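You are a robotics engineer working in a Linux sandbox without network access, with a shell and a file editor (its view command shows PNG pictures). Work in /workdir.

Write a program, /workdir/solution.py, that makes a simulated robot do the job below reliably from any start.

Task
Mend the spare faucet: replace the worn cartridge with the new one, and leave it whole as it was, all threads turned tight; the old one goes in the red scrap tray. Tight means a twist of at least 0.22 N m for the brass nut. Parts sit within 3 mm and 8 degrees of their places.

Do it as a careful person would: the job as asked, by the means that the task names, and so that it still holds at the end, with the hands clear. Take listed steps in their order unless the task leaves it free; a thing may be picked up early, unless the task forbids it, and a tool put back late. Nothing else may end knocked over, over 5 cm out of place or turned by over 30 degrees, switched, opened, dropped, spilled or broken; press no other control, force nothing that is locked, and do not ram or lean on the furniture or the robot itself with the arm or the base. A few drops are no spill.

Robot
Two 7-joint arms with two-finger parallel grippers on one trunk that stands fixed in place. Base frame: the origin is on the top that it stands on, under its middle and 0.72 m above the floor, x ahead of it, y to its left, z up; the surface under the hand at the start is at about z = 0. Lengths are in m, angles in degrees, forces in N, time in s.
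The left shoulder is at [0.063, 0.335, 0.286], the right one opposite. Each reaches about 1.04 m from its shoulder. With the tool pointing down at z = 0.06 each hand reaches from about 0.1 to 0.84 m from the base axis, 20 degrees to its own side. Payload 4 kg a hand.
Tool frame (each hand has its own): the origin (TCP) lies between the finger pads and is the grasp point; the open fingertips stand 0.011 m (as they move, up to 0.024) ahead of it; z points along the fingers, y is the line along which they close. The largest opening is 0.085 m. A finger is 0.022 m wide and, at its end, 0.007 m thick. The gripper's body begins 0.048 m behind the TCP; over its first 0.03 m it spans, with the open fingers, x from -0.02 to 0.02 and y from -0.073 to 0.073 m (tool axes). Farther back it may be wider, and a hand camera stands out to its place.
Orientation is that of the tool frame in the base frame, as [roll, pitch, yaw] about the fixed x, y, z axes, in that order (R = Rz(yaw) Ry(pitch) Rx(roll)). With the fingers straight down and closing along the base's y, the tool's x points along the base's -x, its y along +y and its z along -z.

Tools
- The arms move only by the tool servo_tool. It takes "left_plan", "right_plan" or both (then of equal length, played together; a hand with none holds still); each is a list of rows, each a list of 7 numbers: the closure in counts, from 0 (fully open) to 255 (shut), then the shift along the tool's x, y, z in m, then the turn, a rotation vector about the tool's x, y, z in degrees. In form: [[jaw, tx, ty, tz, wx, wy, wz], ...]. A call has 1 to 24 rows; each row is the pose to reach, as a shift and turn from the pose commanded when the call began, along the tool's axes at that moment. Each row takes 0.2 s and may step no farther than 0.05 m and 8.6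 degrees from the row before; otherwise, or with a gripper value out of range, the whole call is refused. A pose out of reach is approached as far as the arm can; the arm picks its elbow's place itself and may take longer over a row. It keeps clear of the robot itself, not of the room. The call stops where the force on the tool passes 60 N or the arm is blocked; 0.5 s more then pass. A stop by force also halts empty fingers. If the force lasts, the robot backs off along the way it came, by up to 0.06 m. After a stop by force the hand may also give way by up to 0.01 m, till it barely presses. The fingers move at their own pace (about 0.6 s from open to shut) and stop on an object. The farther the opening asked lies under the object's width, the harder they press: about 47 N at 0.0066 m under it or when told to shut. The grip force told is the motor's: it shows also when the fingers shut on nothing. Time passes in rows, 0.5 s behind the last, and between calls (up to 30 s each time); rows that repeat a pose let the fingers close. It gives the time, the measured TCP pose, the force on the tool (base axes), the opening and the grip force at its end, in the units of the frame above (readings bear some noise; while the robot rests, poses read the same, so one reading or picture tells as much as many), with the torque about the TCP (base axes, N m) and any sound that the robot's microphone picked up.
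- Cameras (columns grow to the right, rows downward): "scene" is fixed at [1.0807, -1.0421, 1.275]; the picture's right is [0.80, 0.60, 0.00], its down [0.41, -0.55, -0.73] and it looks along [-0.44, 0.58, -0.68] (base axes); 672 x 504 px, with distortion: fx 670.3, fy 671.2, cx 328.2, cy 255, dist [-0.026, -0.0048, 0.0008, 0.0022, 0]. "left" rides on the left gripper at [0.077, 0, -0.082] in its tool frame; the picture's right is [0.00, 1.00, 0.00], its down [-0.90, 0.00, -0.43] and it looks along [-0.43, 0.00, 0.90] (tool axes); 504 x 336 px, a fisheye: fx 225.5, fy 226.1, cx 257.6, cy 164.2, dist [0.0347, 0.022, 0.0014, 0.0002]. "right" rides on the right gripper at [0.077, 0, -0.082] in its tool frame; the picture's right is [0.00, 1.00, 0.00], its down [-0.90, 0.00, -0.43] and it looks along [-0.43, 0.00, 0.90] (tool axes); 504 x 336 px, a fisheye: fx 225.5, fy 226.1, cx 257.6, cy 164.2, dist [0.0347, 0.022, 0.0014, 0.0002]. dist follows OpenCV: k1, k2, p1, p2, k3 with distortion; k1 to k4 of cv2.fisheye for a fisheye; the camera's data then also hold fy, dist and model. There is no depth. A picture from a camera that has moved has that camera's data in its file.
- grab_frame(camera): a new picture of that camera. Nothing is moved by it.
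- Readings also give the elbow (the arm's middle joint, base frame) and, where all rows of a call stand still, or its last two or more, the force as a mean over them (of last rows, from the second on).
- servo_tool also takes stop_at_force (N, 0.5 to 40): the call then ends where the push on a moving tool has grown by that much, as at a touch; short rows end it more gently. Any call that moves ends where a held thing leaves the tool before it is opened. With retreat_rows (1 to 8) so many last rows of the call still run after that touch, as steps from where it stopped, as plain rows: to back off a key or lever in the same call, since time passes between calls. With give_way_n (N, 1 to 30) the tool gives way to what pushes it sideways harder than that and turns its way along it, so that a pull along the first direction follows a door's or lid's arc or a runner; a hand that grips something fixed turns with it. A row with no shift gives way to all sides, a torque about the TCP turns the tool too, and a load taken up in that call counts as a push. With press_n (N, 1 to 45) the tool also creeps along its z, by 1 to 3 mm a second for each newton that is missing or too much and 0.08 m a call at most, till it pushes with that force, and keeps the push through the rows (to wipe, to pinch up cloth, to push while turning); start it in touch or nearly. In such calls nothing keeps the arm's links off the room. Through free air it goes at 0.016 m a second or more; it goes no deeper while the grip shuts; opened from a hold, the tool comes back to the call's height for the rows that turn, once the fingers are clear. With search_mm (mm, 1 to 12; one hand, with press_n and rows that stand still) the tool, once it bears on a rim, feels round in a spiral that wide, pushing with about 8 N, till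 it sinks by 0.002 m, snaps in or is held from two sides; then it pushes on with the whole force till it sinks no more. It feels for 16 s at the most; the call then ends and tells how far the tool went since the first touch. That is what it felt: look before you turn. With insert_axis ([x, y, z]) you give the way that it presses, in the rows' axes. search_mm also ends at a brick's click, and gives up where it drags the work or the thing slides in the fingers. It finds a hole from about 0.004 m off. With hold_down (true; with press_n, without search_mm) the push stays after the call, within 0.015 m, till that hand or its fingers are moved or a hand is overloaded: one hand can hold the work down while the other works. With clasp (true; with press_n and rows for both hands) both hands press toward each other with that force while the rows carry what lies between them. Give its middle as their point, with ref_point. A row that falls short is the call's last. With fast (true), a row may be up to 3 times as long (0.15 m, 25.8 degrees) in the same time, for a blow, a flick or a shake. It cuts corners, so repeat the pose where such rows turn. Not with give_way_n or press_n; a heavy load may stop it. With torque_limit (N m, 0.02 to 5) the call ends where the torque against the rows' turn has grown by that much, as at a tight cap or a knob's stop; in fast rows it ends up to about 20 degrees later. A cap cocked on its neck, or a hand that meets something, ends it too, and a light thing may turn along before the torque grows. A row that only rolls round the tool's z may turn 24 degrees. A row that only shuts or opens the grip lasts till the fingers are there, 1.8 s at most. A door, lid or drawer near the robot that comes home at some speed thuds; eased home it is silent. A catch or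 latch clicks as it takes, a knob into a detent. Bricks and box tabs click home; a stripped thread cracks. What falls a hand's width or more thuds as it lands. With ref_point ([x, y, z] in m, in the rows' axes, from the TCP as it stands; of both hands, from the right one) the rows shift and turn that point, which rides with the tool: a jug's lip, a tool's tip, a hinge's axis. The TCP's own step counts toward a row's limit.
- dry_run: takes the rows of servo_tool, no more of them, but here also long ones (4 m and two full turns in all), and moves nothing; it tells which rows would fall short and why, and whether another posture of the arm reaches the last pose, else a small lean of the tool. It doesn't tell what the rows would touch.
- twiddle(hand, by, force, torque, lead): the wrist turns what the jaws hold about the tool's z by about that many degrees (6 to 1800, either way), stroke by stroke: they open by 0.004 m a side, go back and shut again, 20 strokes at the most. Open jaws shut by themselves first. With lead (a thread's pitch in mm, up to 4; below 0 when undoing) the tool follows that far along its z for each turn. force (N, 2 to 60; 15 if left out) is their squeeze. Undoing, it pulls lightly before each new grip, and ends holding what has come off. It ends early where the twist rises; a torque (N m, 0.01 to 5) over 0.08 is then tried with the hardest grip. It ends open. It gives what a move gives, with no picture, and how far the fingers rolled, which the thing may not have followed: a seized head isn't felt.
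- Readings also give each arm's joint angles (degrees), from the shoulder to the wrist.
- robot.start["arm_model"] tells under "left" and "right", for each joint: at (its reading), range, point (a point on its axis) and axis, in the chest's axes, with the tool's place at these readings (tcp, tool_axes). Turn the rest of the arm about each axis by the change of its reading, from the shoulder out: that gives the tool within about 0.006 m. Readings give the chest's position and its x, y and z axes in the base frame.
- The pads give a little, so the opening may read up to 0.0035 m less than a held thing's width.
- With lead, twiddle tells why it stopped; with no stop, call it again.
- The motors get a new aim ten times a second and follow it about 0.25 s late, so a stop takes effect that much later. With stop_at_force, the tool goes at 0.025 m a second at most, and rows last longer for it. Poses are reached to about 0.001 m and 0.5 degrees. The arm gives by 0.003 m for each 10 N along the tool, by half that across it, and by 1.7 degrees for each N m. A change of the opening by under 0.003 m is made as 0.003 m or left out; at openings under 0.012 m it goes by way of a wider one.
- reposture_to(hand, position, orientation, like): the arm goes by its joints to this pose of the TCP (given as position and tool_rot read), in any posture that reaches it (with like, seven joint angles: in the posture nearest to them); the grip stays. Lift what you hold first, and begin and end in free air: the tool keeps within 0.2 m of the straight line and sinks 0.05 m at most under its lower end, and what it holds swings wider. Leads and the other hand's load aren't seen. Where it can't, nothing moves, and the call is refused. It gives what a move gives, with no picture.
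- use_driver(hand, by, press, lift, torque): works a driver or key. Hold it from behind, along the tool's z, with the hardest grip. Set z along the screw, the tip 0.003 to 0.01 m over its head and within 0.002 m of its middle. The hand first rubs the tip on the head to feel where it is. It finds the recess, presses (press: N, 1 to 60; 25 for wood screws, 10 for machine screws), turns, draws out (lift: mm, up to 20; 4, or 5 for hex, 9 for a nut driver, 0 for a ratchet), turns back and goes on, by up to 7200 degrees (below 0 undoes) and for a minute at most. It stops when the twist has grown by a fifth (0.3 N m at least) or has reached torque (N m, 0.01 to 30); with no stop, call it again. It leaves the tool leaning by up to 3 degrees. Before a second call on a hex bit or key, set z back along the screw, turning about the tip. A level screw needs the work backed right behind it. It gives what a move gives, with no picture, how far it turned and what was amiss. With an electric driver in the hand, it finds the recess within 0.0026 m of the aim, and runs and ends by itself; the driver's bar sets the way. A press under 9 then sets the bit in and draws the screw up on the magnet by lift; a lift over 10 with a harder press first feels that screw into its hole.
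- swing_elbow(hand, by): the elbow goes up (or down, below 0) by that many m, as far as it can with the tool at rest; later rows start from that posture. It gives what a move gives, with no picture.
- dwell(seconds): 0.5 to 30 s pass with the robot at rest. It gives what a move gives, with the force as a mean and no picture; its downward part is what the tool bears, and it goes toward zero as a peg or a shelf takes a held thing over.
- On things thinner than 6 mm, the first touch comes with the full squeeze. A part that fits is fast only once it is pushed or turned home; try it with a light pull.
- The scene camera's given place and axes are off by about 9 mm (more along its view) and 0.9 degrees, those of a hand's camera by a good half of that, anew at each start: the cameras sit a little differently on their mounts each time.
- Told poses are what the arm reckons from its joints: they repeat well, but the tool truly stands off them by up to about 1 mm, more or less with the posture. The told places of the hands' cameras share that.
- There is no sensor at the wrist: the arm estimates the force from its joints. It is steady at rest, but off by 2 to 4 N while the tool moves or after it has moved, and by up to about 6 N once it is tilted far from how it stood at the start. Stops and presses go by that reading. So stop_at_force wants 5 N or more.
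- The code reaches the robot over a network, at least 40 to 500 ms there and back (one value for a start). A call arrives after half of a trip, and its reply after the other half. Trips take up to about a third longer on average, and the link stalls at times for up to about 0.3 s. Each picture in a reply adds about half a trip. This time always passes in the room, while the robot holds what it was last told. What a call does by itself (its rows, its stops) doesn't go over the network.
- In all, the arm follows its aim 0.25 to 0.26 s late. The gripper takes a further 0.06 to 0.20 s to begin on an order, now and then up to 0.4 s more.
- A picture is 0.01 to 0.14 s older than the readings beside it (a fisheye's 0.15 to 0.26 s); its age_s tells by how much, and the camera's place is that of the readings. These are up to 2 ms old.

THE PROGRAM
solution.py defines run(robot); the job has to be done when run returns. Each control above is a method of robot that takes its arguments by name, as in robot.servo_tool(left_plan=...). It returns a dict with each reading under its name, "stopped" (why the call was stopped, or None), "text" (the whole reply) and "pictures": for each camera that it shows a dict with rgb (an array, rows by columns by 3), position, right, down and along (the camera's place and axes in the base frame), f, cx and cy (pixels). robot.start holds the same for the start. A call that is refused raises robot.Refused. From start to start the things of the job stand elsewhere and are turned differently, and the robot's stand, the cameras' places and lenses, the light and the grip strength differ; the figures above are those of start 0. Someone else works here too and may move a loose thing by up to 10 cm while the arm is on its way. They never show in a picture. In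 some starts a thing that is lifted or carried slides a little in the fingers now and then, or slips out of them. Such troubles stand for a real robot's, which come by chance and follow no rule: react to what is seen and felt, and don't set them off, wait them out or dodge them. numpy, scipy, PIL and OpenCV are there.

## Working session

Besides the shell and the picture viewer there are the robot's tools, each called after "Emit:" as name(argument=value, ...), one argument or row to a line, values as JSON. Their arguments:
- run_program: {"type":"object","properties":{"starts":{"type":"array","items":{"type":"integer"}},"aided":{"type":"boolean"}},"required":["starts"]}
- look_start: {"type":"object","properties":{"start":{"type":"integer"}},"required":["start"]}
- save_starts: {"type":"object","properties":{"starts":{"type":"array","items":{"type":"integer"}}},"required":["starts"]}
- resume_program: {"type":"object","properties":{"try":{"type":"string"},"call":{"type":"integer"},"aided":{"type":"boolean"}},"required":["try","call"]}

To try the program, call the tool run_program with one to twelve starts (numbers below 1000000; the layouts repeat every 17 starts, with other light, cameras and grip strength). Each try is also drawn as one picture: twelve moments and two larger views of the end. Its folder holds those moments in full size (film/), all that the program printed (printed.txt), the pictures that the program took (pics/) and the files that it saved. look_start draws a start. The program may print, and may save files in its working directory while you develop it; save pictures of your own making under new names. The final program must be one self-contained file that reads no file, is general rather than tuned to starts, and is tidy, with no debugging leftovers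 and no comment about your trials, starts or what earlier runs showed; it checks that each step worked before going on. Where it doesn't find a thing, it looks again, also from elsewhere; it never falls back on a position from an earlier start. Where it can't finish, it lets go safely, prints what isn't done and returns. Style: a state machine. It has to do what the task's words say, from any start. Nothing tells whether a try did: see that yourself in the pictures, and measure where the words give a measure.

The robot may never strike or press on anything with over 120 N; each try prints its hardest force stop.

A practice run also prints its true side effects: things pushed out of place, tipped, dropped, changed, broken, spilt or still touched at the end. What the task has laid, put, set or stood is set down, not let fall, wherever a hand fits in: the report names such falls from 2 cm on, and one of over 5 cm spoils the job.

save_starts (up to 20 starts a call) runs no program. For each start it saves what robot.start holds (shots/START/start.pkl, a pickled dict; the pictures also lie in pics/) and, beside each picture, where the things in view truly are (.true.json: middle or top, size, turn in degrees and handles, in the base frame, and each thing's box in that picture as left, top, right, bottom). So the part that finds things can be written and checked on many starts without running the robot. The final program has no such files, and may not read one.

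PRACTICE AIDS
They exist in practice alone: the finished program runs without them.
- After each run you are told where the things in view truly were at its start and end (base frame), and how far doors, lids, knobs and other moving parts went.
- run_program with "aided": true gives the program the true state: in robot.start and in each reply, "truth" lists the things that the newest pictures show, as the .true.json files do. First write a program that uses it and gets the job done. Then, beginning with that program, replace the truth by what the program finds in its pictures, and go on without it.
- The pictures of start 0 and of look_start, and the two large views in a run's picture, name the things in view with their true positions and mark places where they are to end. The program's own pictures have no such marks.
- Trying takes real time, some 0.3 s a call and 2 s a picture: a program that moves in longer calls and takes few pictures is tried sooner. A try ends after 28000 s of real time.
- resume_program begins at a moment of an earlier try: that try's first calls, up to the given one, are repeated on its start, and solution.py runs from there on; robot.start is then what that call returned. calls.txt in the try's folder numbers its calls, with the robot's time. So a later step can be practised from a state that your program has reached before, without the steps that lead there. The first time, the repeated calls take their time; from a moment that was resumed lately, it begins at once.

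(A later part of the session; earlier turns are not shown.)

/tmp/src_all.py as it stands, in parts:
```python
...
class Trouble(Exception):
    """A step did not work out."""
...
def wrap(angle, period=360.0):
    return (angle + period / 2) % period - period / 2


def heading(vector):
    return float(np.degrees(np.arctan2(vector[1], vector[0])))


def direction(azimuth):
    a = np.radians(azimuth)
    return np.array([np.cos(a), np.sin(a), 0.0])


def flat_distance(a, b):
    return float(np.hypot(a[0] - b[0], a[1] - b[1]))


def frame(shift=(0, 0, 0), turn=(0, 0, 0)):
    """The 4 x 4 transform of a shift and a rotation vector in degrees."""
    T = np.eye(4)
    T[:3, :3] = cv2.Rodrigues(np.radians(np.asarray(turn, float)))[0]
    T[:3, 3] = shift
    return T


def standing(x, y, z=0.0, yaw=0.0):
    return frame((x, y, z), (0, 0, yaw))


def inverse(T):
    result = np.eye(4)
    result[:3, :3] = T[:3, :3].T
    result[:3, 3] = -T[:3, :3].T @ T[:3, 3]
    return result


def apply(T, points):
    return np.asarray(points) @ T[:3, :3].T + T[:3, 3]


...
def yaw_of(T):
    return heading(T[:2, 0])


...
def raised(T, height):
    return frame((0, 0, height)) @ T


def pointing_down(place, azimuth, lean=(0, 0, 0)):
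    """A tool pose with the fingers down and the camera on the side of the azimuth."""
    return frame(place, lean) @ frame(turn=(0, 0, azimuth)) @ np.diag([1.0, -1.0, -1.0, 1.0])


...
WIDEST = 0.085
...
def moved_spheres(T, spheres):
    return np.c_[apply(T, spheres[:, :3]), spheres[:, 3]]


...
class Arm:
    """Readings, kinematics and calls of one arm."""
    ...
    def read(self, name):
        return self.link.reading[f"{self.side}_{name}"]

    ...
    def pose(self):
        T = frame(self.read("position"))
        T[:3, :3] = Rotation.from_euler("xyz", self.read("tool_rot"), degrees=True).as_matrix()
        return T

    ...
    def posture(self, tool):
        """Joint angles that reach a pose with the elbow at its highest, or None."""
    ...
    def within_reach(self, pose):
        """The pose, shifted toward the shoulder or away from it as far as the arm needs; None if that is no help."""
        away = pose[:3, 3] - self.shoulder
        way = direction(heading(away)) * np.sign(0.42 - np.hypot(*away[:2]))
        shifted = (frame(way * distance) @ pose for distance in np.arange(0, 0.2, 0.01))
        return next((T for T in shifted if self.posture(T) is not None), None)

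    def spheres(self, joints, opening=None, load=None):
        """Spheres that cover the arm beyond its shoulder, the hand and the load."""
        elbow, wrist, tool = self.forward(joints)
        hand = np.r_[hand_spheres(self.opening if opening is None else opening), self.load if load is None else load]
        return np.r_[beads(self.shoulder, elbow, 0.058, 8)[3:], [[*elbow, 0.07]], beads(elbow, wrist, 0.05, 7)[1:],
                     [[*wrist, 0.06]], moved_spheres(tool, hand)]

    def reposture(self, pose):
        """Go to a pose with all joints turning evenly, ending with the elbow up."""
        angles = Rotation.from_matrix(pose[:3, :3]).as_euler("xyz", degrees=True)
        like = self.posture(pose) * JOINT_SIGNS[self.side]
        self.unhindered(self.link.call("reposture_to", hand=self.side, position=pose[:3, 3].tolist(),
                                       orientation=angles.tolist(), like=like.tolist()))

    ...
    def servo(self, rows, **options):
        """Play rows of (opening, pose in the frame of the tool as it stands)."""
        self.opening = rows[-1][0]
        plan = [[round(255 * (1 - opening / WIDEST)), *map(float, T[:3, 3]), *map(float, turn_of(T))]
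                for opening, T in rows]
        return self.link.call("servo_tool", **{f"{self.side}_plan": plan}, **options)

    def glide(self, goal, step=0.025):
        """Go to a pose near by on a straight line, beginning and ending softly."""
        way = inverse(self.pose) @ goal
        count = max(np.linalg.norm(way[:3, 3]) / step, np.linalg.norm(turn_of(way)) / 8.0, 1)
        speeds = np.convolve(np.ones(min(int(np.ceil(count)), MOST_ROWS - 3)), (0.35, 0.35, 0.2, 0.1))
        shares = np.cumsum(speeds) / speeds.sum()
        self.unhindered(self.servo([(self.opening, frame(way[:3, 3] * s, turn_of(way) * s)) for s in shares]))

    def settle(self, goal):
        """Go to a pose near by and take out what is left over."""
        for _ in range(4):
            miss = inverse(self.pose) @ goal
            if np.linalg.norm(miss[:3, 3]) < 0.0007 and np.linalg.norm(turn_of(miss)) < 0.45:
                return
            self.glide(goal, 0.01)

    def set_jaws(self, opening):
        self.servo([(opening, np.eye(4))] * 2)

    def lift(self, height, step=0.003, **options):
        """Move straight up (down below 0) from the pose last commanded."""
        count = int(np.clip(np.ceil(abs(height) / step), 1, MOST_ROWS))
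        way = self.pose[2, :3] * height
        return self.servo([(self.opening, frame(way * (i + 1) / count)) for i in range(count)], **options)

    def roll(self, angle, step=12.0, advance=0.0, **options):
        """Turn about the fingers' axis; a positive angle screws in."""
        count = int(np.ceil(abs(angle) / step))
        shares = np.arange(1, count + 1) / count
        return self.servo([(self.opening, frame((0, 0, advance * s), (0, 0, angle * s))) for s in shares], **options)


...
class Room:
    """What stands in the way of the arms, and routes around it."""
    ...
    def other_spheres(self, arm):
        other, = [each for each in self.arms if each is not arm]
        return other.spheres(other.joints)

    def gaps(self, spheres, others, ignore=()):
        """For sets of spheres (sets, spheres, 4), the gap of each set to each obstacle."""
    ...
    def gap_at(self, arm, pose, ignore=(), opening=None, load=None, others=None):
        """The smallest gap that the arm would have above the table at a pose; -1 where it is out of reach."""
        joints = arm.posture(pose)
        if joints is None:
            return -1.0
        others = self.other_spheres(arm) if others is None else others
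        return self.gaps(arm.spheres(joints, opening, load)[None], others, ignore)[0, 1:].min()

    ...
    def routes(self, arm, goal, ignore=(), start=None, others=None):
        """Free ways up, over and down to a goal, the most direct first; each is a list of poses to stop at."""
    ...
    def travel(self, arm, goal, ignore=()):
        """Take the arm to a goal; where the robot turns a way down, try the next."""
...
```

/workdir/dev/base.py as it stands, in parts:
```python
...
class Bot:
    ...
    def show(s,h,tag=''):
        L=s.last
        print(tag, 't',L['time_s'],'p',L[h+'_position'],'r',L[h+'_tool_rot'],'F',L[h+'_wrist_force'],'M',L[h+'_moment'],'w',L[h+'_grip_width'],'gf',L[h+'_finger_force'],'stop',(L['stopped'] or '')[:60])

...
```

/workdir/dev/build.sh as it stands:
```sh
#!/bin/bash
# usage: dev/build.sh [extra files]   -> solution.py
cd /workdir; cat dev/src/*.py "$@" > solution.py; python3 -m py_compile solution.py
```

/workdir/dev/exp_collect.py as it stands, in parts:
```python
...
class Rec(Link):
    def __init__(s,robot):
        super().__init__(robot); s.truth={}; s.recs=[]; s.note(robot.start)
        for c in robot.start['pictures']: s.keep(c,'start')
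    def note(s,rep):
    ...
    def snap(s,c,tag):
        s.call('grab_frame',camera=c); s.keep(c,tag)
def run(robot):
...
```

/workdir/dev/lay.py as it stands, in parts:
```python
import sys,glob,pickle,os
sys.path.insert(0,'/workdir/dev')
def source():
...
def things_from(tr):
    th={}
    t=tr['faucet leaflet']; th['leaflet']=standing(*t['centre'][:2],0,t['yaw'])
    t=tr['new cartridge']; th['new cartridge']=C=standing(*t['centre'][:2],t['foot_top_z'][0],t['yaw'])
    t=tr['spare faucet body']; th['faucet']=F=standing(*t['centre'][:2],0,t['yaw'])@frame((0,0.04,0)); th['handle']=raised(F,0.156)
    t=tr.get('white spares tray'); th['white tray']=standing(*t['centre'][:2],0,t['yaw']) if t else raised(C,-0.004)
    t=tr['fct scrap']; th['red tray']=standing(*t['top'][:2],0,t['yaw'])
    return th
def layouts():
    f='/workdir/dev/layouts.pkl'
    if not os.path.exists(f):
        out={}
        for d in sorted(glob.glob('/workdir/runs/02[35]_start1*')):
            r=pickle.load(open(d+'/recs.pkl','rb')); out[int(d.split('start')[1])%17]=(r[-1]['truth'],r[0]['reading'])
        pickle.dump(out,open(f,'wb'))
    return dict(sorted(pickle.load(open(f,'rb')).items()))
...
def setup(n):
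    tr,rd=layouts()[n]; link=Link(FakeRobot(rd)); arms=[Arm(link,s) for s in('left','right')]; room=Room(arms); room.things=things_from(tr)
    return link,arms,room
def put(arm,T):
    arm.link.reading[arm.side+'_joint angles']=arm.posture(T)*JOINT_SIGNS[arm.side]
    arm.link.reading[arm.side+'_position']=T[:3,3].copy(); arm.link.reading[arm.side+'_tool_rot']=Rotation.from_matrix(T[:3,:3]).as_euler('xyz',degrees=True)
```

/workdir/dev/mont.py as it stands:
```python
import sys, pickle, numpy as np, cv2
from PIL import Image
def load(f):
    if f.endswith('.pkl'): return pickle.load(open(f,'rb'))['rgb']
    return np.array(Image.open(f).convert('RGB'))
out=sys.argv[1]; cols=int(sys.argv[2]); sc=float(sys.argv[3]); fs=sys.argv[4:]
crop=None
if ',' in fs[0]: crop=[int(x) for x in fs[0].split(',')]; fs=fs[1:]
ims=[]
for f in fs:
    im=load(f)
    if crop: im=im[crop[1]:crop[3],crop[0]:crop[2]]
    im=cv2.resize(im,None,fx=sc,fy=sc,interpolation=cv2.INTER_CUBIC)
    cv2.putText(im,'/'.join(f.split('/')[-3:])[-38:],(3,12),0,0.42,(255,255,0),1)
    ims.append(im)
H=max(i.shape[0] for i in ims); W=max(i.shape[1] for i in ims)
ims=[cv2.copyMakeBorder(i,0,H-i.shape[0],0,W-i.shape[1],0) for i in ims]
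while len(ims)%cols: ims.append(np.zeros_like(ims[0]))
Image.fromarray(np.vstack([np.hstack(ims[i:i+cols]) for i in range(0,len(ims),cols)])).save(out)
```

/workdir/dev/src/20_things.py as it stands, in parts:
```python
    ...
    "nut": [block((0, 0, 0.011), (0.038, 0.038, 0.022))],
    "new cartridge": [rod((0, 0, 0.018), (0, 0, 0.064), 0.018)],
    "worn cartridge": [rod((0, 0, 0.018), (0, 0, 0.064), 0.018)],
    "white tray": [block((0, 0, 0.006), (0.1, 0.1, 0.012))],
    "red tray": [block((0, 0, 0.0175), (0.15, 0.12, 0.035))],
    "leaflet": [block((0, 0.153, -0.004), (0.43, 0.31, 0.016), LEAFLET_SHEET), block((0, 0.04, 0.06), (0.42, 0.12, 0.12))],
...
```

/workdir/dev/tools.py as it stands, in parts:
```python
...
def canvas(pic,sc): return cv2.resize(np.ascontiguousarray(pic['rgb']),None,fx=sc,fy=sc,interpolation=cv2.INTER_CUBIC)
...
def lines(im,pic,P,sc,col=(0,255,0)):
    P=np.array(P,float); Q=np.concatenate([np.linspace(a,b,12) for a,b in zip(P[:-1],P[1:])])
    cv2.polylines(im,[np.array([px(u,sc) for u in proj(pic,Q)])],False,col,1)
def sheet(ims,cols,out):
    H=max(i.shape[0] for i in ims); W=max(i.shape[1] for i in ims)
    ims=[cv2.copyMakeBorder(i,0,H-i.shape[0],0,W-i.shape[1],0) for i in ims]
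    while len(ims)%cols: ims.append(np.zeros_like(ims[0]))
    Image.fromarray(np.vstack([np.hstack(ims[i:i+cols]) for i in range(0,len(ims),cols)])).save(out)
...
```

View /tmp/a.png

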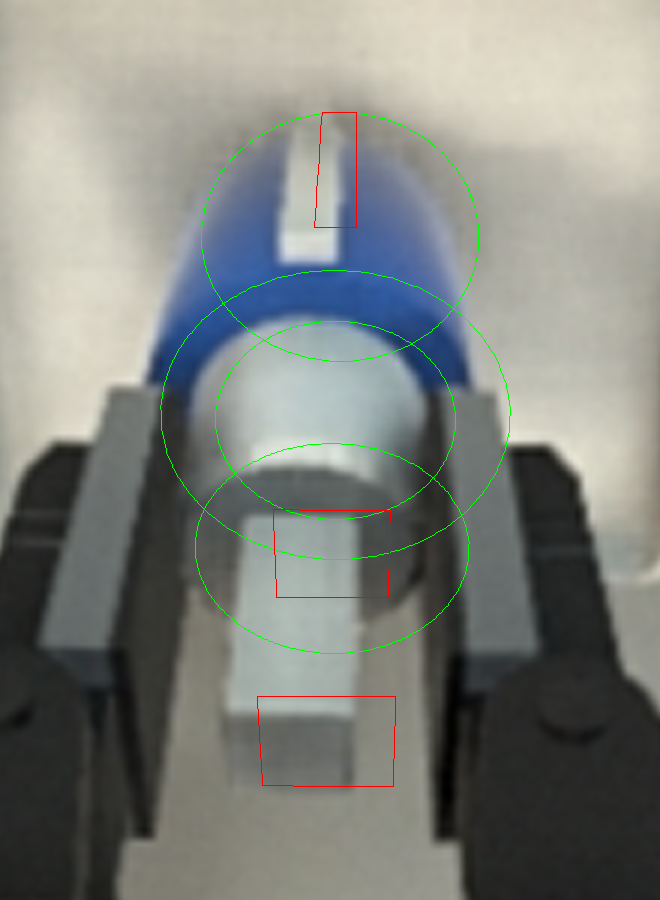

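```bash
cd /workdir; cat >> dev/src/20_things.py <<'E'


@dataclass(frozen=True)
class Part:
    """A part of the faucet and how it is gripped."""
    name: str
    seat: float         # height of its foot when it is home
    grip: float         # from its foot up to the grasp point
    width: float        # between the jaws
    azimuths: tuple     # where the hand's camera may stand, in the part's frame
    leans: tuple        # how far the hand may lean about the line along which it closes
    spheres: tuple      # cover it while it is carried

    def grasps(self):
        """Tool poses in the part's frame."""
        return [pointing_down((0, 0, self.grip), azimuth, lean * direction(azimuth + 90))
                for lean, azimuth in product(self.leans, self.azimuths)]


ALL_ROUND = tuple(range(-180, 180, 30))
HANDLE = Part("handle", 0.156, 0.0225, 0.042, (-90, 90, -70, -110, 70, 110), (0,),
              ((0, 0, 0.02, 0.024), (0, -0.035, 0.028, 0.014), (0, -0.06, 0.028, 0.014), (0, -0.083, 0.028, 0.014)))
DOME = Part("dome", 0.132, 0.0225, 0.049, ALL_ROUND, (0,), ((0, 0, 0.022, 0.027),))
NUT = Part("nut", 0.124, 0.034, 0.0356, ALL_ROUND[::2], (0,), ((0, 0, 0.02, 0.024),))
WORN, NEW = (Part(name, 0.088, 0.07, 0.024, ALL_ROUND, (0, 6, -6, 12, -12, 18, -18),
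                  ((0, 0, 0.017, 0.021), (0, 0, 0.04, 0.019))) for name in ("worn cartridge", "new cartridge"))
E
cat > dev/exp_job.py <<'E'


import pickle, time
class Rec(Link):
    def __init__(s,robot):
        super().__init__(robot); s.truth={}; s.recs=[]; s.note(robot.start); s.fresh={}
    def note(s,rep):
        s.fresh={t['name']:t for t in rep.get('truth') or []}
        s.truth.update(s.fresh)
    def call(s,tool,**a):
        rep=super().call(tool,**a); s.note(rep)
        if rep.get('heard'): print('   heard',rep['heard'],'t',rep['time_s'])
        return rep
    def snap(s,c,tag):
        s.call('grab_frame',camera=c)
        s.recs.append(dict(tag=tag,camera=c,picture=s.reading['pictures'][c],reading={k:v for k,v in s.reading.items() if k not in('pictures','truth','text')},truth=dict(s.truth),fresh=list(s.fresh)))
TRUE={'faucet':('spare faucet body',(0,0.04)),'handle':('chrome handle',(0,0.0355)),'dome':('chrome dome',(0,0)),'nut':('brass nut',(0,0)),
      'new cartridge':('new cartridge',(-0.001,0)),'worn cartridge':('worn cartridge',(-0.001,0)),'leaflet':('faucet leaflet',(0,0)),
      'red tray':('red scrap tray',(0,0)),'white tray':('white spares tray',(0,0))}
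HOVER=0.222
class Job:
    def __init__(s,robot):
        s.link=Rec(robot); s.arms=[Arm(s.link,x) for x in('left','right')]; s.room=Room(s.arms); s.things=s.room.things; s.holding=False
    def true(s,name):
        k,off=TRUE[name]; tr=s.link.truth
        if k not in tr:
            c=[n for n in tr if name.split()[0] in n and 'scrap' not in n]
            if name=='red tray': t=tr['fct scrap']; return standing(*t['top'][:2],0,t['yaw'])
            if name=='white tray': return raised(s.true('new cartridge'),-0.004)
            if not c: raise Trouble('no truth for '+name+str(list(tr)))
            k=c[0]
        t=tr[k]
        if t.get('tilt',0)>5: print('   TILTED',t)
        return standing(*t['centre'][:2],t['foot_top_z'][0],t['yaw'])@frame((*off,0))
    def look(s,name,tag=''):
        s.link.snap(s.w.side,tag or name); T=s.true(name); old=s.things.get(name)
        moved=0 if old is None else flat_distance(old[:3,3],T[:3,3])
        if moved>0.004: print('   MOVED',name,'%.3f'%moved,'turn %.0f'%wrap(yaw_of(T)-yaw_of(old)),'t',s.link.reading['time_s'])
        s.things[name]=T
        if name=='faucet' and 'handle' in s.things and s.things['handle'][2,3]>0.1: s.things['handle']=raised(T,0.156)
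        return moved
    def say(s,tag):
        w=s.w; print('%s z %.4f F %s w %.4f'%(tag,w.height,np.round(w.read('wrist_force'),0),w.width),(s.link.reading['stopped'] or '')[22:70])
    def survey(s):
        for arm in s.arms:
            for az in (90,0,-90):
                arm.reposture(pointing_down((0.47,arm.shoulder[1],0.43),az*arm.outward)); s.link.snap(arm.side,'survey')
        s.link.snap('scene','survey')
        for n in('faucet','handle','new cartridge','leaflet','red tray','white tray'): s.things[n]=s.true(n)
        F=s.things['faucet']; far=np.array([[0,0,5,0.01]])
        def cost(a):
            if not any(s.room.gap_at(a,pointing_down(raised(F,HOVER)[:3,3],az),('faucet','handle'),others=far)>0 for az in(0,120,240)): return 9
            return sum(max(0,abs(flat_distance(a.shoulder,s.things[n][:3,3])-0.46)-0.15) for n in('faucet','new cartridge','red tray'))
        s.w=min(s.arms,key=cost); s.h,=[a for a in s.arms if a is not s.w]; print('worker',s.w.side)
        s.rest(s.h)
    def rest(s,o): s.room.travel(o,pointing_down(o.shoulder+0.4*direction(30*o.outward)+(0,0,0.17),-35*o.outward))
    def study(s,name,z,rels):
        w=s.w
        for rel in rels:
            P=s.things[name]
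            T=w.within_reach(pointing_down(P[:3,3]*(1,1,0)+(0,0,z),heading(P[:3,3]-w.shoulder)+rel))
            if T is None or s.room.gap_at(w,T)<0.01 or next(s.room.routes(w,T),None) is None: print('  skip look',name,rel); continue
            s.room.travel(w,T); s.look(name,'study '+name)
    def hold_poses(s):
        F=s.things['faucet']; w,h=s.w,s.h; base=heading(F[:3,3]-w.shoulder)
        js=[w.posture(pointing_down(F[:3,3]+(0,0,0.155),base+a)) for a in range(-150,151,50)]
        others=np.concatenate([w.spheres(j,0.06) for j in js if j is not None]); out=[]
        for a,tilt in product(range(-105,106,15),(42,48,54)):
            az=yaw_of(F)+90+a; T=pointing_down(F[:3,3]+(0.02+0.011*np.sin(np.radians(tilt)))*direction(az)+(0,0,0.049),az,tilt*direction(az+90))
            entry=raised(T,0.03)@frame((0,0,-0.09))
            g=min(s.room.gap_at(h,X,('faucet','handle'),others=others) for X in(T,entry))
            if g>0.005: out.append((min(g,0.03)-0.0005*(tilt-42)-0.00005*abs(a),T,entry,a,tilt,g))
        return sorted(out,key=lambda o:-o[0])
    def hold(s):
        h=s.h
        for _ in range(3):
            for _,T,entry,a,tilt,g in s.hold_poses():
                if next(s.room.routes(h,entry),None): break
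            else: raise Trouble('no hold')
            s.room.travel(h,entry)
            if s.look('faucet','prehold')<0.004: break
        h.glide(raised(T,0.03)); h.glide(raised(T,0.008)); r=h.lift(-0.02,stop_at_force=8); z=h.height
        h.servo([(h.opening,np.eye(4))]*10,press_n=30,insert_axis=(-h.pose[2,:3]).tolist(),hold_down=True)
        print('hold a %d tilt %d gap %.3f touch %.4f -> %.4f F'%(a,tilt,g,z,h.height),np.round(h.read('wrist_force'))); s.holding=True; s.entry=entry
    def unhold(s):
        s.h.lift(0.035,0.005); s.h.glide(s.entry); s.holding=False; s.rest(s.h)
    def at(s,part,T):
        return ('faucet',part.name) if T[2,3]>0.05 else (part.name,'white tray' if part is NEW else 'red tray' if part is WORN else '')
    def above(s,part,T,G):
        P=T@G
        return raised(P,HOVER-P[2,3]) if T[2,3]>0.05 else raised(P,0.07)
    def ease(s,part,T,G):
        w=s.w; load=moved_spheres(inverse(G),np.array(part.spheres))
        poses=(T@G,s.above(part,T,G)); gap=min(s.room.gap_at(w,P,s.at(part,T),part.width+0.025,load) for P in poses)
        if gap<0.004: return -1
        js=np.array([w.posture(P) for P in poses])
        return min(gap,0.02)+0.0002*min(25,(w.highest-js)[:,6].min(),(js-w.lowest)[:,6].min())+0.0005*min(10,(js-w.lowest)[:,3].min())
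    def choose(s,part,*places):
        def score(G):
            e=[s.ease(part,T,G) for T in places]
            return -1 if min(e)<0 else np.mean(e)-0.0003*np.degrees(np.arccos(min(1,-G[2,2])))+(0.003*G[0,0] if part is NEW else 0)+0.01
        G=max(part.grasps(),key=score)
        if score(G)<0: raise Trouble('no grasp for '+part.name)
        return G
    def grip(s,part,P):
        w=s.w; w.set_jaws(part.width+0.025)
        w.glide(raised(P,0.04)); w.settle(raised(P,0.04)); r=w.lift(P[2,3]-w.height,0.005,stop_at_force=10)
        if r['stopped']: s.say('  descent stopped')
        w.settle(P); w.set_jaws(0)
        if abs(w.width-part.width)>0.003: raise Trouble('missed %s width %.4f'%(part.name,w.width))
    def carried(s,part,G,tag):
        w=s.w; s.link.snap(w.side,'held %s %s'%(part.name,tag)); T=s.true(part.name); d=inverse(G)@inverse(T)@w.pose
        off=(inverse(w.pose)@T)[:3,3]-inverse(G)[:3,3]
        if np.abs(off).max()>0.002 or abs(w.width-part.width)>0.003: print('   SLID',part.name,tag,(off*1000).round(1),'w',w.width,'t',s.link.reading['time_s'],part.name in ' '.join(s.link.fresh))
        if abs(w.width-part.width)>0.003: s.link.snap('scene','lost'); print([t for n,t in s.link.truth.items() if part.name.split()[0] in n]); raise Trouble('lost '+part.name)
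    def spot(s,part,G):
        w=s.w; F=s.things['faucet']; th=s.things
        pts=np.concatenate([apply(th[n],[(a*x,b*y+c,0) for a in(1,-1) for b in(1,-1)]) for n,x,y,c in(('faucet',.08,.1,-.04),('red tray',.075,.06,0),('white tray',.05,.05,0),('leaflet',.21,.09,0))]+[np.array([[0.06,0.39,0],[0.06,-0.39,0]])])[:,:2]
        eq=ConvexHull(pts).equations; out=[]
        for x,y in product(np.arange(0.1,0.8,0.02),np.arange(-0.6,0.6,0.02)):
            if (eq[:,:2]@(x,y)+eq[:,2]).max()<-0.0 and 0.27<flat_distance(w.shoulder,(x,y))<0.66: out.append((flat_distance(F[:3,3],(x,y))+0.5*abs(flat_distance(w.shoulder,(x,y))-0.42),x,y))
        others=s.room.other_spheres(w)
        for _,x,y in sorted(out):
            for dy in(0,45,-45,90,-90):
                T=standing(x,y,0,yaw_of(w.pose@inverse(G))+heading(np.array([x,y,0])-w.shoulder)-heading(F[:3,3]-w.shoulder)+dy)
                sp=moved_spheres(T,np.array(part.spheres))
                if s.room.gaps(sp[None],others)[0,1:].min()<0.05: continue
                if s.ease(part,T,G)>0.02 and next(s.room.routes(w,s.above(part,T,G)),None): return T
        raise Trouble('no spot')
    def set_down(s,part,T,G):
        w=s.w; s.room.travel(w,s.above(part,T,G),s.at(part,T)[1:]); s.carried(part,G,'before set'); P=T@G
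        w.glide(raised(P,0.012)); w.lift(-0.02,0.002,stop_at_force=6); dz=w.height-P[2,3]
        w.set_jaws(part.width+0.025); w.load=w.load[:0]; s.things[part.name]=T
        w.glide(s.above(part,T,G)); w.set_jaws(WIDEST); s.look(part.name,'parked '+part.name); print('  set',part.name,'dz %.4f at'%dz,T[:2,3].round(2))
    def approach(s,part,choose):
        w=s.w; name='faucet' if part.name in s.mounted else part.name
        for _ in range(4):
            T=raised(s.things['faucet'],part.seat) if name=='faucet' else s.things[name]
            G=choose(T); s.room.travel(w,s.above(part,T,G),s.at(part,T)[1:] if name!='faucet' else ())
            if s.look(name,'pre '+part.name)<0.004: break
        return (raised(s.things['faucet'],part.seat) if name=='faucet' else s.things[name]),G
    def pull(s,part,G):
        w=s.w; z=w.height; peak=0
        for i in range(14):
            r=w.lift(0.002,0.001); peak=max(peak,-w.read('wrist_force')[2])
            if r['stopped'] or (w.height-z>0.002*(i+1)-0.002 and i>1): break
        s.say('pull %s i %d peak %.0f rise %.4f holderF %.0f'%(part.name,i,peak,w.height-z,s.h.read('wrist_force')[2]))
        s.up(part,G)
    def up(s,part,G):
        w=s.w; w.lift(HOVER-w.height,0.005); s.mounted.discard(part.name); s.things.pop(part.name,None)
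        w.load=moved_spheres(inverse(G),np.array(part.spheres)); s.carried(part,G,'lifted')
    def stroke_azimuth(s,F,flats):
        w=s.w
        def score(a):
            Ps=[pointing_down(F[:3,3]+(0,0,0.158),a+d) for d in range(0,121,30)]
            js=[w.posture(P) for P in Ps]
            if any(j is None for j in js) or np.abs(np.diff(np.array(js)[:,6])).max()>60: return -1
            return min(0.03,min(s.room.gap_at(w,P,('faucet',),0.055) for P in Ps))-0.00005*abs(js[2][6])+0.02
        return max((flats+60*k for k in range(6)),key=score)
    def take_off(s,part):
        w=s.w
        T,G=s.approach(part,lambda T:s.choose(part,T,*([raised(s.things['red tray'],0.004)] if False else [])))
        s.grip(part,T@G); s.pull(part,G); return G
    def unscrew(s):
        w=s.w; F=s.things['faucet']; a=s.stroke_azimuth(F,yaw_of(F))
        T,G=s.approach(NUT,lambda T:pointing_down((0,0,NUT.grip),a-yaw_of(F))); P=T@G; s.grip(NUT,P); log=[]
        for k in range(14):
            r=w.roll(-120,advance=-0.0005,torque_limit=1.0)
            if r['stopped']: s.say('  stroke stopped')
            z=w.height; w.lift(0.004,0.002); log.append('%.1f/%.0f'%((w.height-z)*1000,w.read('wrist_force')[2]))
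            if w.height-z>0.003: break
            w.lift(-0.004); w.set_jaws(0.052); w.roll(120); w.settle(raised(P,0.0005*(k+1))); w.set_jaws(0)
            if abs(w.width-NUT.width)>0.002: s.say('  odd width')
        print('unscrew',k+1,' '.join(log[-4:])); s.up(NUT,G); return G
    def pick(s,part,choose):
        w=s.w; T,G=s.approach(part,choose); s.grip(part,T@G); w.glide(s.above(part,T,G)); s.things.pop(part.name)
        w.load=moved_spheres(inverse(G),np.array(part.spheres)); s.carried(part,G,'picked'); return G
    def bring(s,part,G,yaw=0):
        w=s.w
        for _ in range(3):
            T=s.things['faucet']@standing(0,0,part.seat,yaw); s.room.travel(w,s.above(part,T,G))
            if s.look('faucet','fit '+part.name)<0.004: break
        s.carried(part,G,'over'); T=s.things['faucet']@standing(0,0,part.seat,yaw); w.settle(s.above(part,T,G)); return T@G
    def press(s,n,rows=10):
        w=s.w; return w.servo([(w.opening,np.eye(4))]*rows,press_n=n,insert_axis=(-w.pose[2,:3]).tolist())
    def let_go(s,part):
        w=s.w
        for _ in range(3):
            f=w.read('wrist_force')[2]
            if f<4: break
            w.lift(f*0.0003)
        w.set_jaws(part.width+0.02); w.load=w.load[:0]; w.lift(HOVER-w.height,0.02); w.set_jaws(WIDEST); s.look('faucet','fitted '+part.name)
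        T=s.true(part.name); d=inverse(s.things['faucet'])@T; print('  home',part.name,(d[:3,3]*1000-(0,0,part.seat*1000)).round(1),'yaw %.0f'%yaw_of(d))
    def push_on(s,part,force):
        w=s.w; G=s.pick(part,lambda T:s.choose(part,T,raised(s.things['faucet'],part.seat)))
        P=s.bring(part,G); w.lift(P[2,3]-w.height-0.004,0.003,stop_at_force=8); log=['touch %.1f'%((w.height-P[2,3])*1000)]
        for n in force:
            s.press(n); log.append('%.1f/%.0f'%((w.height-P[2,3])*1000,w.read('wrist_force')[2]))
        print('fit',part.name,'lean %.0f az %.0f'%(np.degrees(np.arccos(min(1,-G[2,2]))),yaw_of(G)),*log); s.let_go(part); s.mounted.add(part.name)
    def screw_on(s):
        w=s.w; G=s.pick(NUT,lambda T:s.choose(NUT,T)); a=s.stroke_azimuth(s.things['faucet'],yaw_of(s.things['faucet']))
        P=s.bring(NUT,G,a+120-yaw_of(s.things['faucet'])-yaw_of(G)); w.lift(P[2,3]-w.height-0.002,0.003,stop_at_force=7); log=['touch %.1f'%((w.height-P[2,3])*1000)]
        for k in range(14):
            r=w.roll(120,advance=0.0005,torque_limit=0.55,**({'press_n':6} if k==0 else {})); log.append('%.1f'%((w.height-P[2,3])*1000))
            if r['stopped']: break
            z=w.height; w.set_jaws(0.052); w.roll(-120); w.settle(raised(P,z-P[2,3])); w.set_jaws(0)
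        print('screw',k,*log,'az %.0f'%wrap(yaw_of(P)-yaw_of(w.pose)),'M',w.read('moment')); s.let_go(NUT)
    def run(s):
        s.mounted={'handle','dome','nut','worn cartridge'}; w=None
        s.survey(); s.study('faucet',0.25,(-135,-45,135,45)); s.hold()
        for part in(HANDLE,DOME):
            G=s.take_off(part); s.set_down(part,s.spot(part,G),G)
        G=s.unscrew(); s.set_down(NUT,s.spot(NUT,G),G)
        def trays(G): return [s.things['red tray']@standing(0,0,0.004,a) for a in range(0,360,30)]
        def worn(T):
            for G in sorted(WORN.grasps(),key=lambda G:np.degrees(np.arccos(min(1,-G[2,2])))*0.002-s.ease(WORN,T,G)):
                if s.ease(WORN,T,G)>0 and any(s.ease(WORN,X,G)>0 for X in trays(G)): return G
            raise Trouble('no worn grasp')
        T,G=s.approach(WORN,worn); s.grip(WORN,T@G); s.pull(WORN,G); s.unhold()
        s.set_down(WORN,max(trays(G),key=lambda X:s.ease(WORN,X,G)),G)
        s.study('new cartridge',0.15,(60,-60))
        s.push_on(NEW,(20,28,35)); s.screw_on(); s.push_on(DOME,(15,25,35)); s.push_on(HANDLE,(15,25))
        w=s.w; w.set_jaws(0); w.lift(0.2-w.height,0.003,stop_at_force=8); z=w.height; s.press(40); s.say('handle press %.4f ->'%z); w.lift(0.03,0.005); w.set_jaws(WIDEST)
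        s.things['handle']=raised(s.things['faucet'],0.156); s.study('faucet',0.25,(45,)); s.rest(w); print('DONE t',s.link.reading['time_s'])
def run(robot):
    job=Job(robot)
    try: job.run()
    except Trouble as t: print('TROUBLE',t)
    finally: pickle.dump(job.link.recs,open('recs.pkl','wb'))
E
dev/build.sh dev/exp_job.py
```

```text
(no output)
```

Emit:
run_program(
  starts=[119],
  aided=true,
)

```text
start 119: the program ran to its end; ended at 65 s after 22 calls; force stops 0; side effects: none; picture: runs/026_start119/film.png
truly, at the start (base frame, m): spare faucet body middle [0.559, -0.135, 0.066], turned -25.0 degrees; new cartridge middle [0.165, -0.122, 0.045], turned 6.0 degrees; chrome dome middle [0.576, -0.098, 0.143], turned -25.0 degrees; chrome handle middle [0.561, -0.13, 0.173], turned -25.0 degrees; fct scrap top [0.343, -0.167, 0.004], turned 87.0 degrees; faucet leaflet middle [0.364, 0.235, 0.133], turned -20.0 degrees; red scrap tray middle [0.343, -0.167, 0.018], turned 87.0 degrees
truly, at the end (base frame, m): spare faucet body middle [0.559, -0.135, 0.066], turned -25.0 degrees; new cartridge middle [0.165, -0.122, 0.045], turned 6.0 degrees; chrome dome middle [0.576, -0.098, 0.143], turned -25.0 degrees; chrome handle middle [0.561, -0.13, 0.173], turned -25.0 degrees; fct scrap top [0.343, -0.167, 0.004], turned 87.0 degrees; red scrap tray middle [0.343, -0.167, 0.018], turned 87.0 degrees; faucet leaflet middle [0.364, 0.235, 0.133], turned -20.0 degrees
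truly, parts that move: first nail slides from 0 (shut) to 17 (open) mm: 0 at the start, 0 to 0 on the way, 0 at the end
worker left
TROUBLE no hold
```

```bash
cd /workdir; cat > /tmp/f.py <<'E'
import sys; sys.path.insert(0,'/workdir/dev')
from lay import *
exec(open('/workdir/dev/exp_job.py').read())
for n in layouts():
    out=[]
    for i in (0,1):
        link,arms,room=setup(n); j=Job.__new__(Job); j.link,j.arms,j.room,j.things=link,arms,room,room.things
        j.w,j.h=arms[i],arms[1-i]; o=j.h; F=room.things['faucet']
        put(o,pointing_down(o.shoulder+0.4*direction(30*o.outward)+(0,0,0.17),-35*o.outward))
        P=j.w.within_reach(pointing_down(raised(F,0.25)[:3,3],heading(F[:3,3]-j.w.shoulder)+45))
        if all(j.w.posture(pointing_down(raised(F,HOVER)[:3,3],az)) is None for az in(0,120)): continue
        put(j.w,P)
        hp=j.hold_poses(); ok=[(a,t,round(g,3)) for _,T,e,a,t,g in hp[:6] if next(room.routes(o,e),None)]
        try: G=j.choose(NEW,room.things['new cartridge'],raised(F,0.088)); c='lean %.0f'%np.degrees(np.arccos(min(1,-G[2,2])))
        except Trouble: c='NO'
        print(n,j.w.side,'holds',len(hp),ok[:3],'cart',c)
E
time python3 /tmp/f.py
```

```text
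0 left holds 0 [] cart NO
0 right holds 0 [] cart NO
1 left holds 0 [] cart NO
1 right holds 0 [] cart NO
2 left holds 0 [] cart NO
2 right holds 0 [] cart NO
3 right holds 0 [] cart NO
4 left holds 0 [] cart NO
4 right holds 0 [] cart NO
5 right holds 0 [] cart NO
6 left holds 0 [] cart NO
6 right holds 0 [] cart NO
7 left holds 0 [] cart NO
7 right holds 0 [] cart NO
8 left holds 0 [] cart NO
8 right holds 0 [] cart NO
9 left holds 0 [] cart NO
9 right holds 0 [] cart NO
10 right holds 0 [] cart NO
11 left holds 0 [] cart NO
11 right holds 0 [] cart NO
12 right holds 0 [] cart NO
13 left holds 0 [] cart NO
13 right holds 0 [] cart NO
14 right holds 0 [] cart NO
15 right holds 0 [] cart NO
16 right holds 0 [] cart NO
real	0m4.730s
user	0m4.826s
sys	0m0.057s
```

```bash
cd /workdir; cat > /tmp/f2.py <<'E'
import sys; sys.path.insert(0,'/workdir/dev')
from lay import *
link,arms,room=setup(0); h,w=arms; F=room.things['faucet']; az=yaw_of(F)+90+60; tilt=42
T=pointing_down(F[:3,3]+0.027*direction(az)+(0,0,0.049),az,tilt*direction(az+90))
H=h.spheres(h.posture(T))
for rel in (0,45,90,135,180):
    P=pointing_down(F[:3,3]+(0,0,0.155),az+rel); j=w.posture(P)
    if j is None: continue
    W=w.spheres(j,0.06); d=np.linalg.norm(H[:,None,:3]-W[:,:3],axis=-1)-H[:,None,3]-W[:,3]; a,b=np.unravel_index(d.argmin(),d.shape)
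    print(rel,d.min().round(3),apply(inverse(T),H[a,:3]).round(3),H[a,3],apply(inverse(P),W[b,:3]).round(3),W[b,3])
put(h,pointing_down(h.shoulder+0.4*direction(30)+(0,0,0.17),-35))
C=room.things['new cartridge']; G=NEW.grasps()[3]
print(room.gaps(w.spheres(w.posture(raised(F,0.088)@G),0.049,moved_spheres(inverse(G),np.array(NEW.spheres)))[None],room.other_spheres(w),('faucet',)).round(3),list(room.things))
E
time python3 /tmp/f2.py
```

```text
0 0.02 [-0.047 -0.    -0.088] 0.028 [0.    0.032 0.007] 0.012
45 -0.004 [-0.047 -0.    -0.088] 0.028 [0.    0.032 0.007] 0.012
135 -0.004 [-0.047 -0.    -0.088] 0.028 [0.    0.032 0.007] 0.012
180 0.02 [-0.047 -0.    -0.088] 0.028 [-0.    -0.032  0.007] 0.012
[[ 0.084  0.387  0.341  0.282  0.378  0.519  0.064  0.179  0.212  0.31
  -0.006  0.007  0.353  0.162  0.484]] ['leaflet', 'new cartridge', 'faucet', 'handle', 'white tray', 'red tray']
real	0m0.269s
user	0m0.442s
sys	0m0.016s
```

```bash
cd /workdir; ls runs/020_start3 runs/021_start3 runs/024_start3 runs/018_start0 runs/017_start0 runs/016_start0| tr '\n' ' '; python3 dev/mont.py /tmp/a.png 3 1 runs/010_start0/c0.pkl runs/010_start0/c1.pkl runs/010_start0/c2.pkl runs/009_start0/e0.pkl runs/006_start0/d1.pkl runs/004_start0/a4.pkl
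```

```text
runs/016_start0: calls.txt film film.png pics printed.txt solution.py  runs/017_start0: calls.txt film film.png pics printed.txt solution.py  runs/018_start0: calls.txt film film.png pics printed.txt solution.py  runs/020_start3: calls.txt film film.png pics printed.txt solution.py  runs/021_start3: calls.txt film film.png h0.pkl h1.pkl h2.pkl m0.pkl m1.pkl pics printed.txt solution.py  runs/024_start3: calls.txt film film.png pics printed.txt solution.py 
```

View /tmp/a.png

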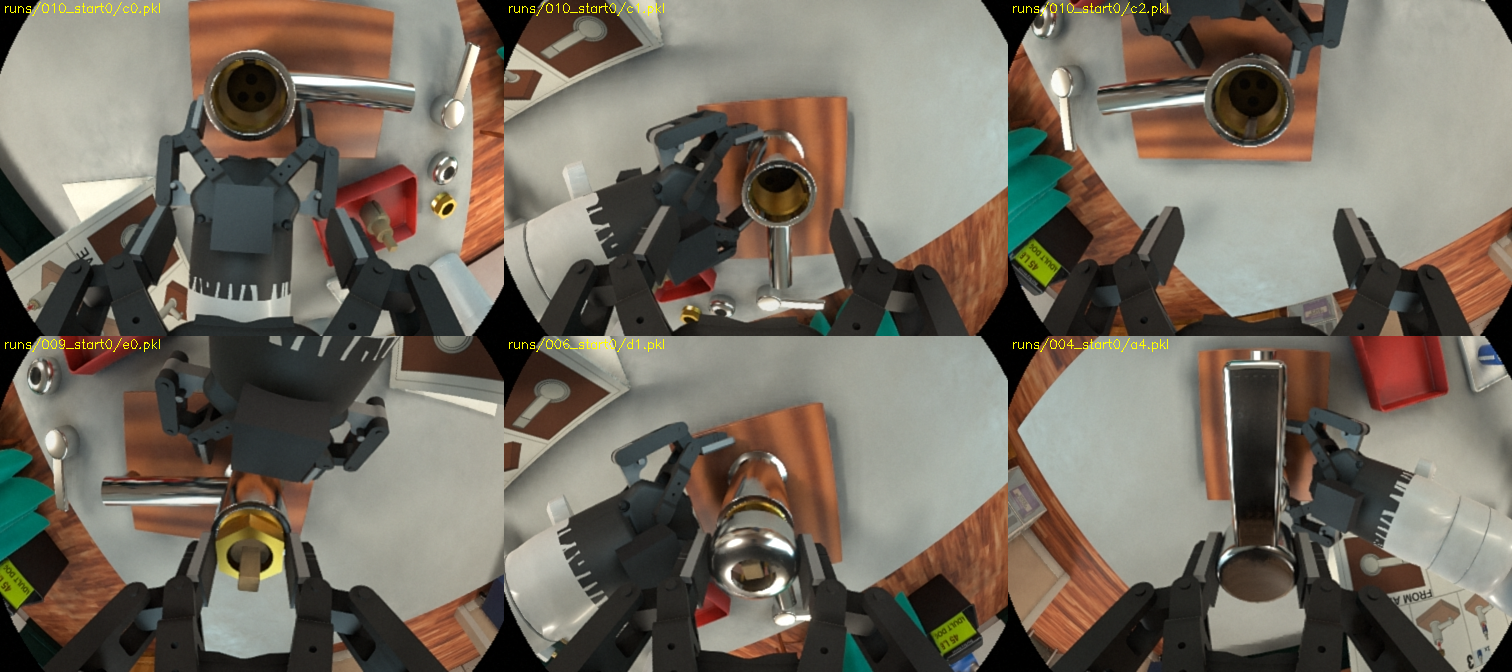

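```bash
cd /workdir; sed -n '/^def run/,$p' runs/021_start3/solution.py | head -30; python3 dev/mont.py /tmp/a.png 3 1.5 80,20,420,300 runs/021_start3/h0.pkl runs/021_start3/h1.pkl runs/021_start3/h2.pkl; python3 -c "
import pickle; p=pickle.load(open('runs/021_start3/h0.pkl','rb')); print(p.keys())"
```

```text
def run(robot):
    b=Bot(robot)
    log(b,'left','start'); log(b,'right','start')
    repo(b,'left',[0.42,0.02,0.30],vert(0)); log(b,'left','repo')
    eye=np.array([0.42,-0.30,0.42])
    p,R=cam_pose(eye,[0.42,0.02,0.28],up=(0,0,-1))
    b.move('right',[0.42,-0.33,0.4],vert(-150)); b.move('right',[0.42,-0.33,0.4],vert(-90)); b.move('right',p,R); log(b,'right','repo')
    b.grab('right','h0')
    b.plan('left',[[0,0,0,0,0,0,22.5*k] for k in range(1,5)]); log(b,'left','roll90'); b.grab('right','h1')
    b.plan('left',[[255,0,0,0,0,0,-22.5*k] for k in range(1,9)]); log(b,'left','roll-180'); b.grab('right','h2')
    b.plan('left',[[0,0,0,0,0,0,22.5*k] for k in range(1,5)]); log(b,'left','roll90')
    for i,eye in enumerate([np.array([0.25,-0.15,0.30]),np.array([0.33,-0.02,0.33])]):
        p,R=cam_pose(eye,[-0.03,0,0.10],up=(0,0,-1))
        if i==0: b.move('left',[0.42,0.02,0.45],vert(0)); repo(b,'left',[0.35,0.40,0.45],vert(0))
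        try:
            b.move('right',p,R); log(b,'right','mast'); b.grab('right','m%d'%i)
        except Exception as e: print('no',e)
    repo(b,'right',[0.45,-0.2,0.40],vert(20)); log(b,'right','repo')
    for k in range(3):
        b.plan('right',[[0,0,0,0,0,0,20*k] for k in range(1,8)]); log(b,'right','roll+140')
        b.plan('right',[[0,0,0,0,0,0,-20*k] for k in range(1,15)]); log(b,'right','roll-280')
        b.plan('right',[[0,0,0,0,0,0,20*k] for k in range(1,8)]); log(b,'right','roll+140')
    for p,az in [([0.65,-0.05,0.3],100),([0.4,-0.25,0.12],100),([0.2,-0.12,0.15],150),([0.2,-0.12,0.15],30),([0.2,-0.12,0.15],-70),([0.5,-0.3,0.3],-100),([0.65,-0.05,0.3],-100),([0.45,-0.2,0.40],20)]:
        b.move('right',p,vert(az)); log(b,'right','move')
    repo(b,'right',[0.45,-0.2,0.40],vert(20),sw=30); log(b,'right','repo sw30')
    b.move('right',[0.45,-0.2,0.35],vert(20)); log(b,'right','move')
    b.move('right',[0.55,-0.2,0.35],vert(20)); log(b,'right','move')
    repo(b,'right',[0.45,-0.2,0.40],vert(20),sw=-30); log(b,'right','repo sw-30')
    b.move('right',[0.45,-0.2,0.35],vert(20)); log(b,'right','move')
    b.move('right',[0.55,-0.2,0.35],vert(20)); log(b,'right','move')
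dict_keys(['position', 'right', 'down', 'along', 'f', 'cx', 'cy', 'fy', 'dist', 'model', 'age_s', 'rgb'])
```

View /tmp/a.png

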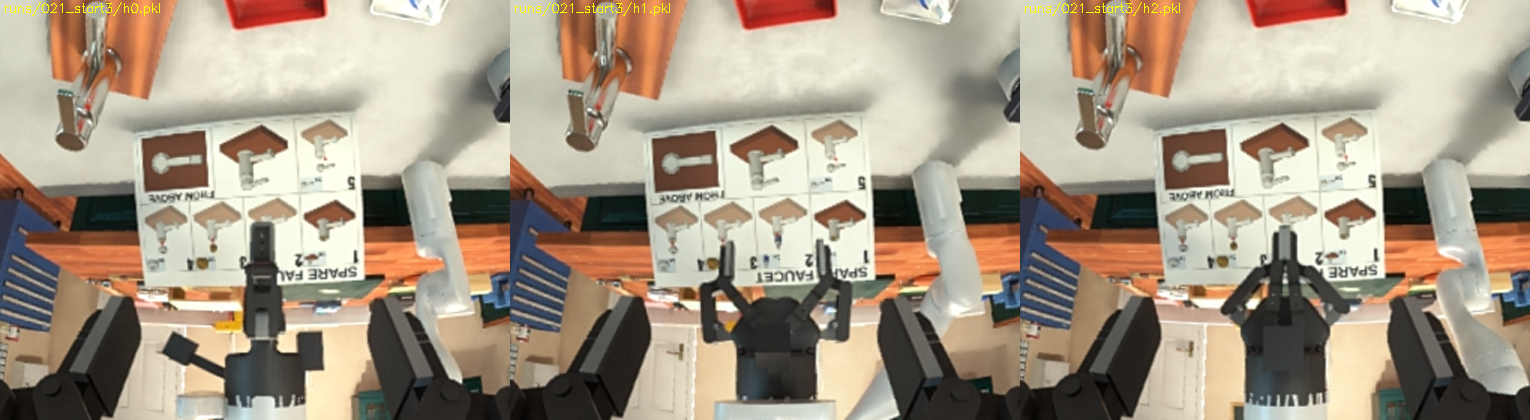

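```bash
cd /workdir; cat > /tmp/g.py <<'E'
import sys; sys.path.insert(0,'/workdir/dev')
from tools import *
from lay import *
ims=[]
for f,az in(('h0',0),('h2',-90)):
    pic=pickle.load(open(f'runs/021_start3/{f}.pkl','rb')); sc=7; im=canvas(pic,sc)
    T=pointing_down((0.42,0.02,0.30),0)@frame(turn=(0,0,az))
    for x in np.arange(-0.1,0.101,0.02): lines(im,pic,apply(T,[(x,0,0.02),(x,0,-0.16)] if az==0 else [(-0.055,x,0.02),(-0.055,x,-0.16)]),sc,(0,255,0) if abs(x)>1e-6 else (255,0,0))
    for z in np.arange(-0.16,0.021,0.02): lines(im,pic,apply(T,[(-0.1,0,z),(0.1,0,z)] if az==0 else [(-0.055,-0.1,z),(-0.055,0.1,z)]),sc,(0,255,0) if abs(z)>1e-6 else (255,0,0))
    ims.append(im[155*sc:305*sc,180*sc:320*sc])
sheet(ims,2,'/tmp/a.png')
E
python3 /tmp/g.py
```

```text
(no output)
```

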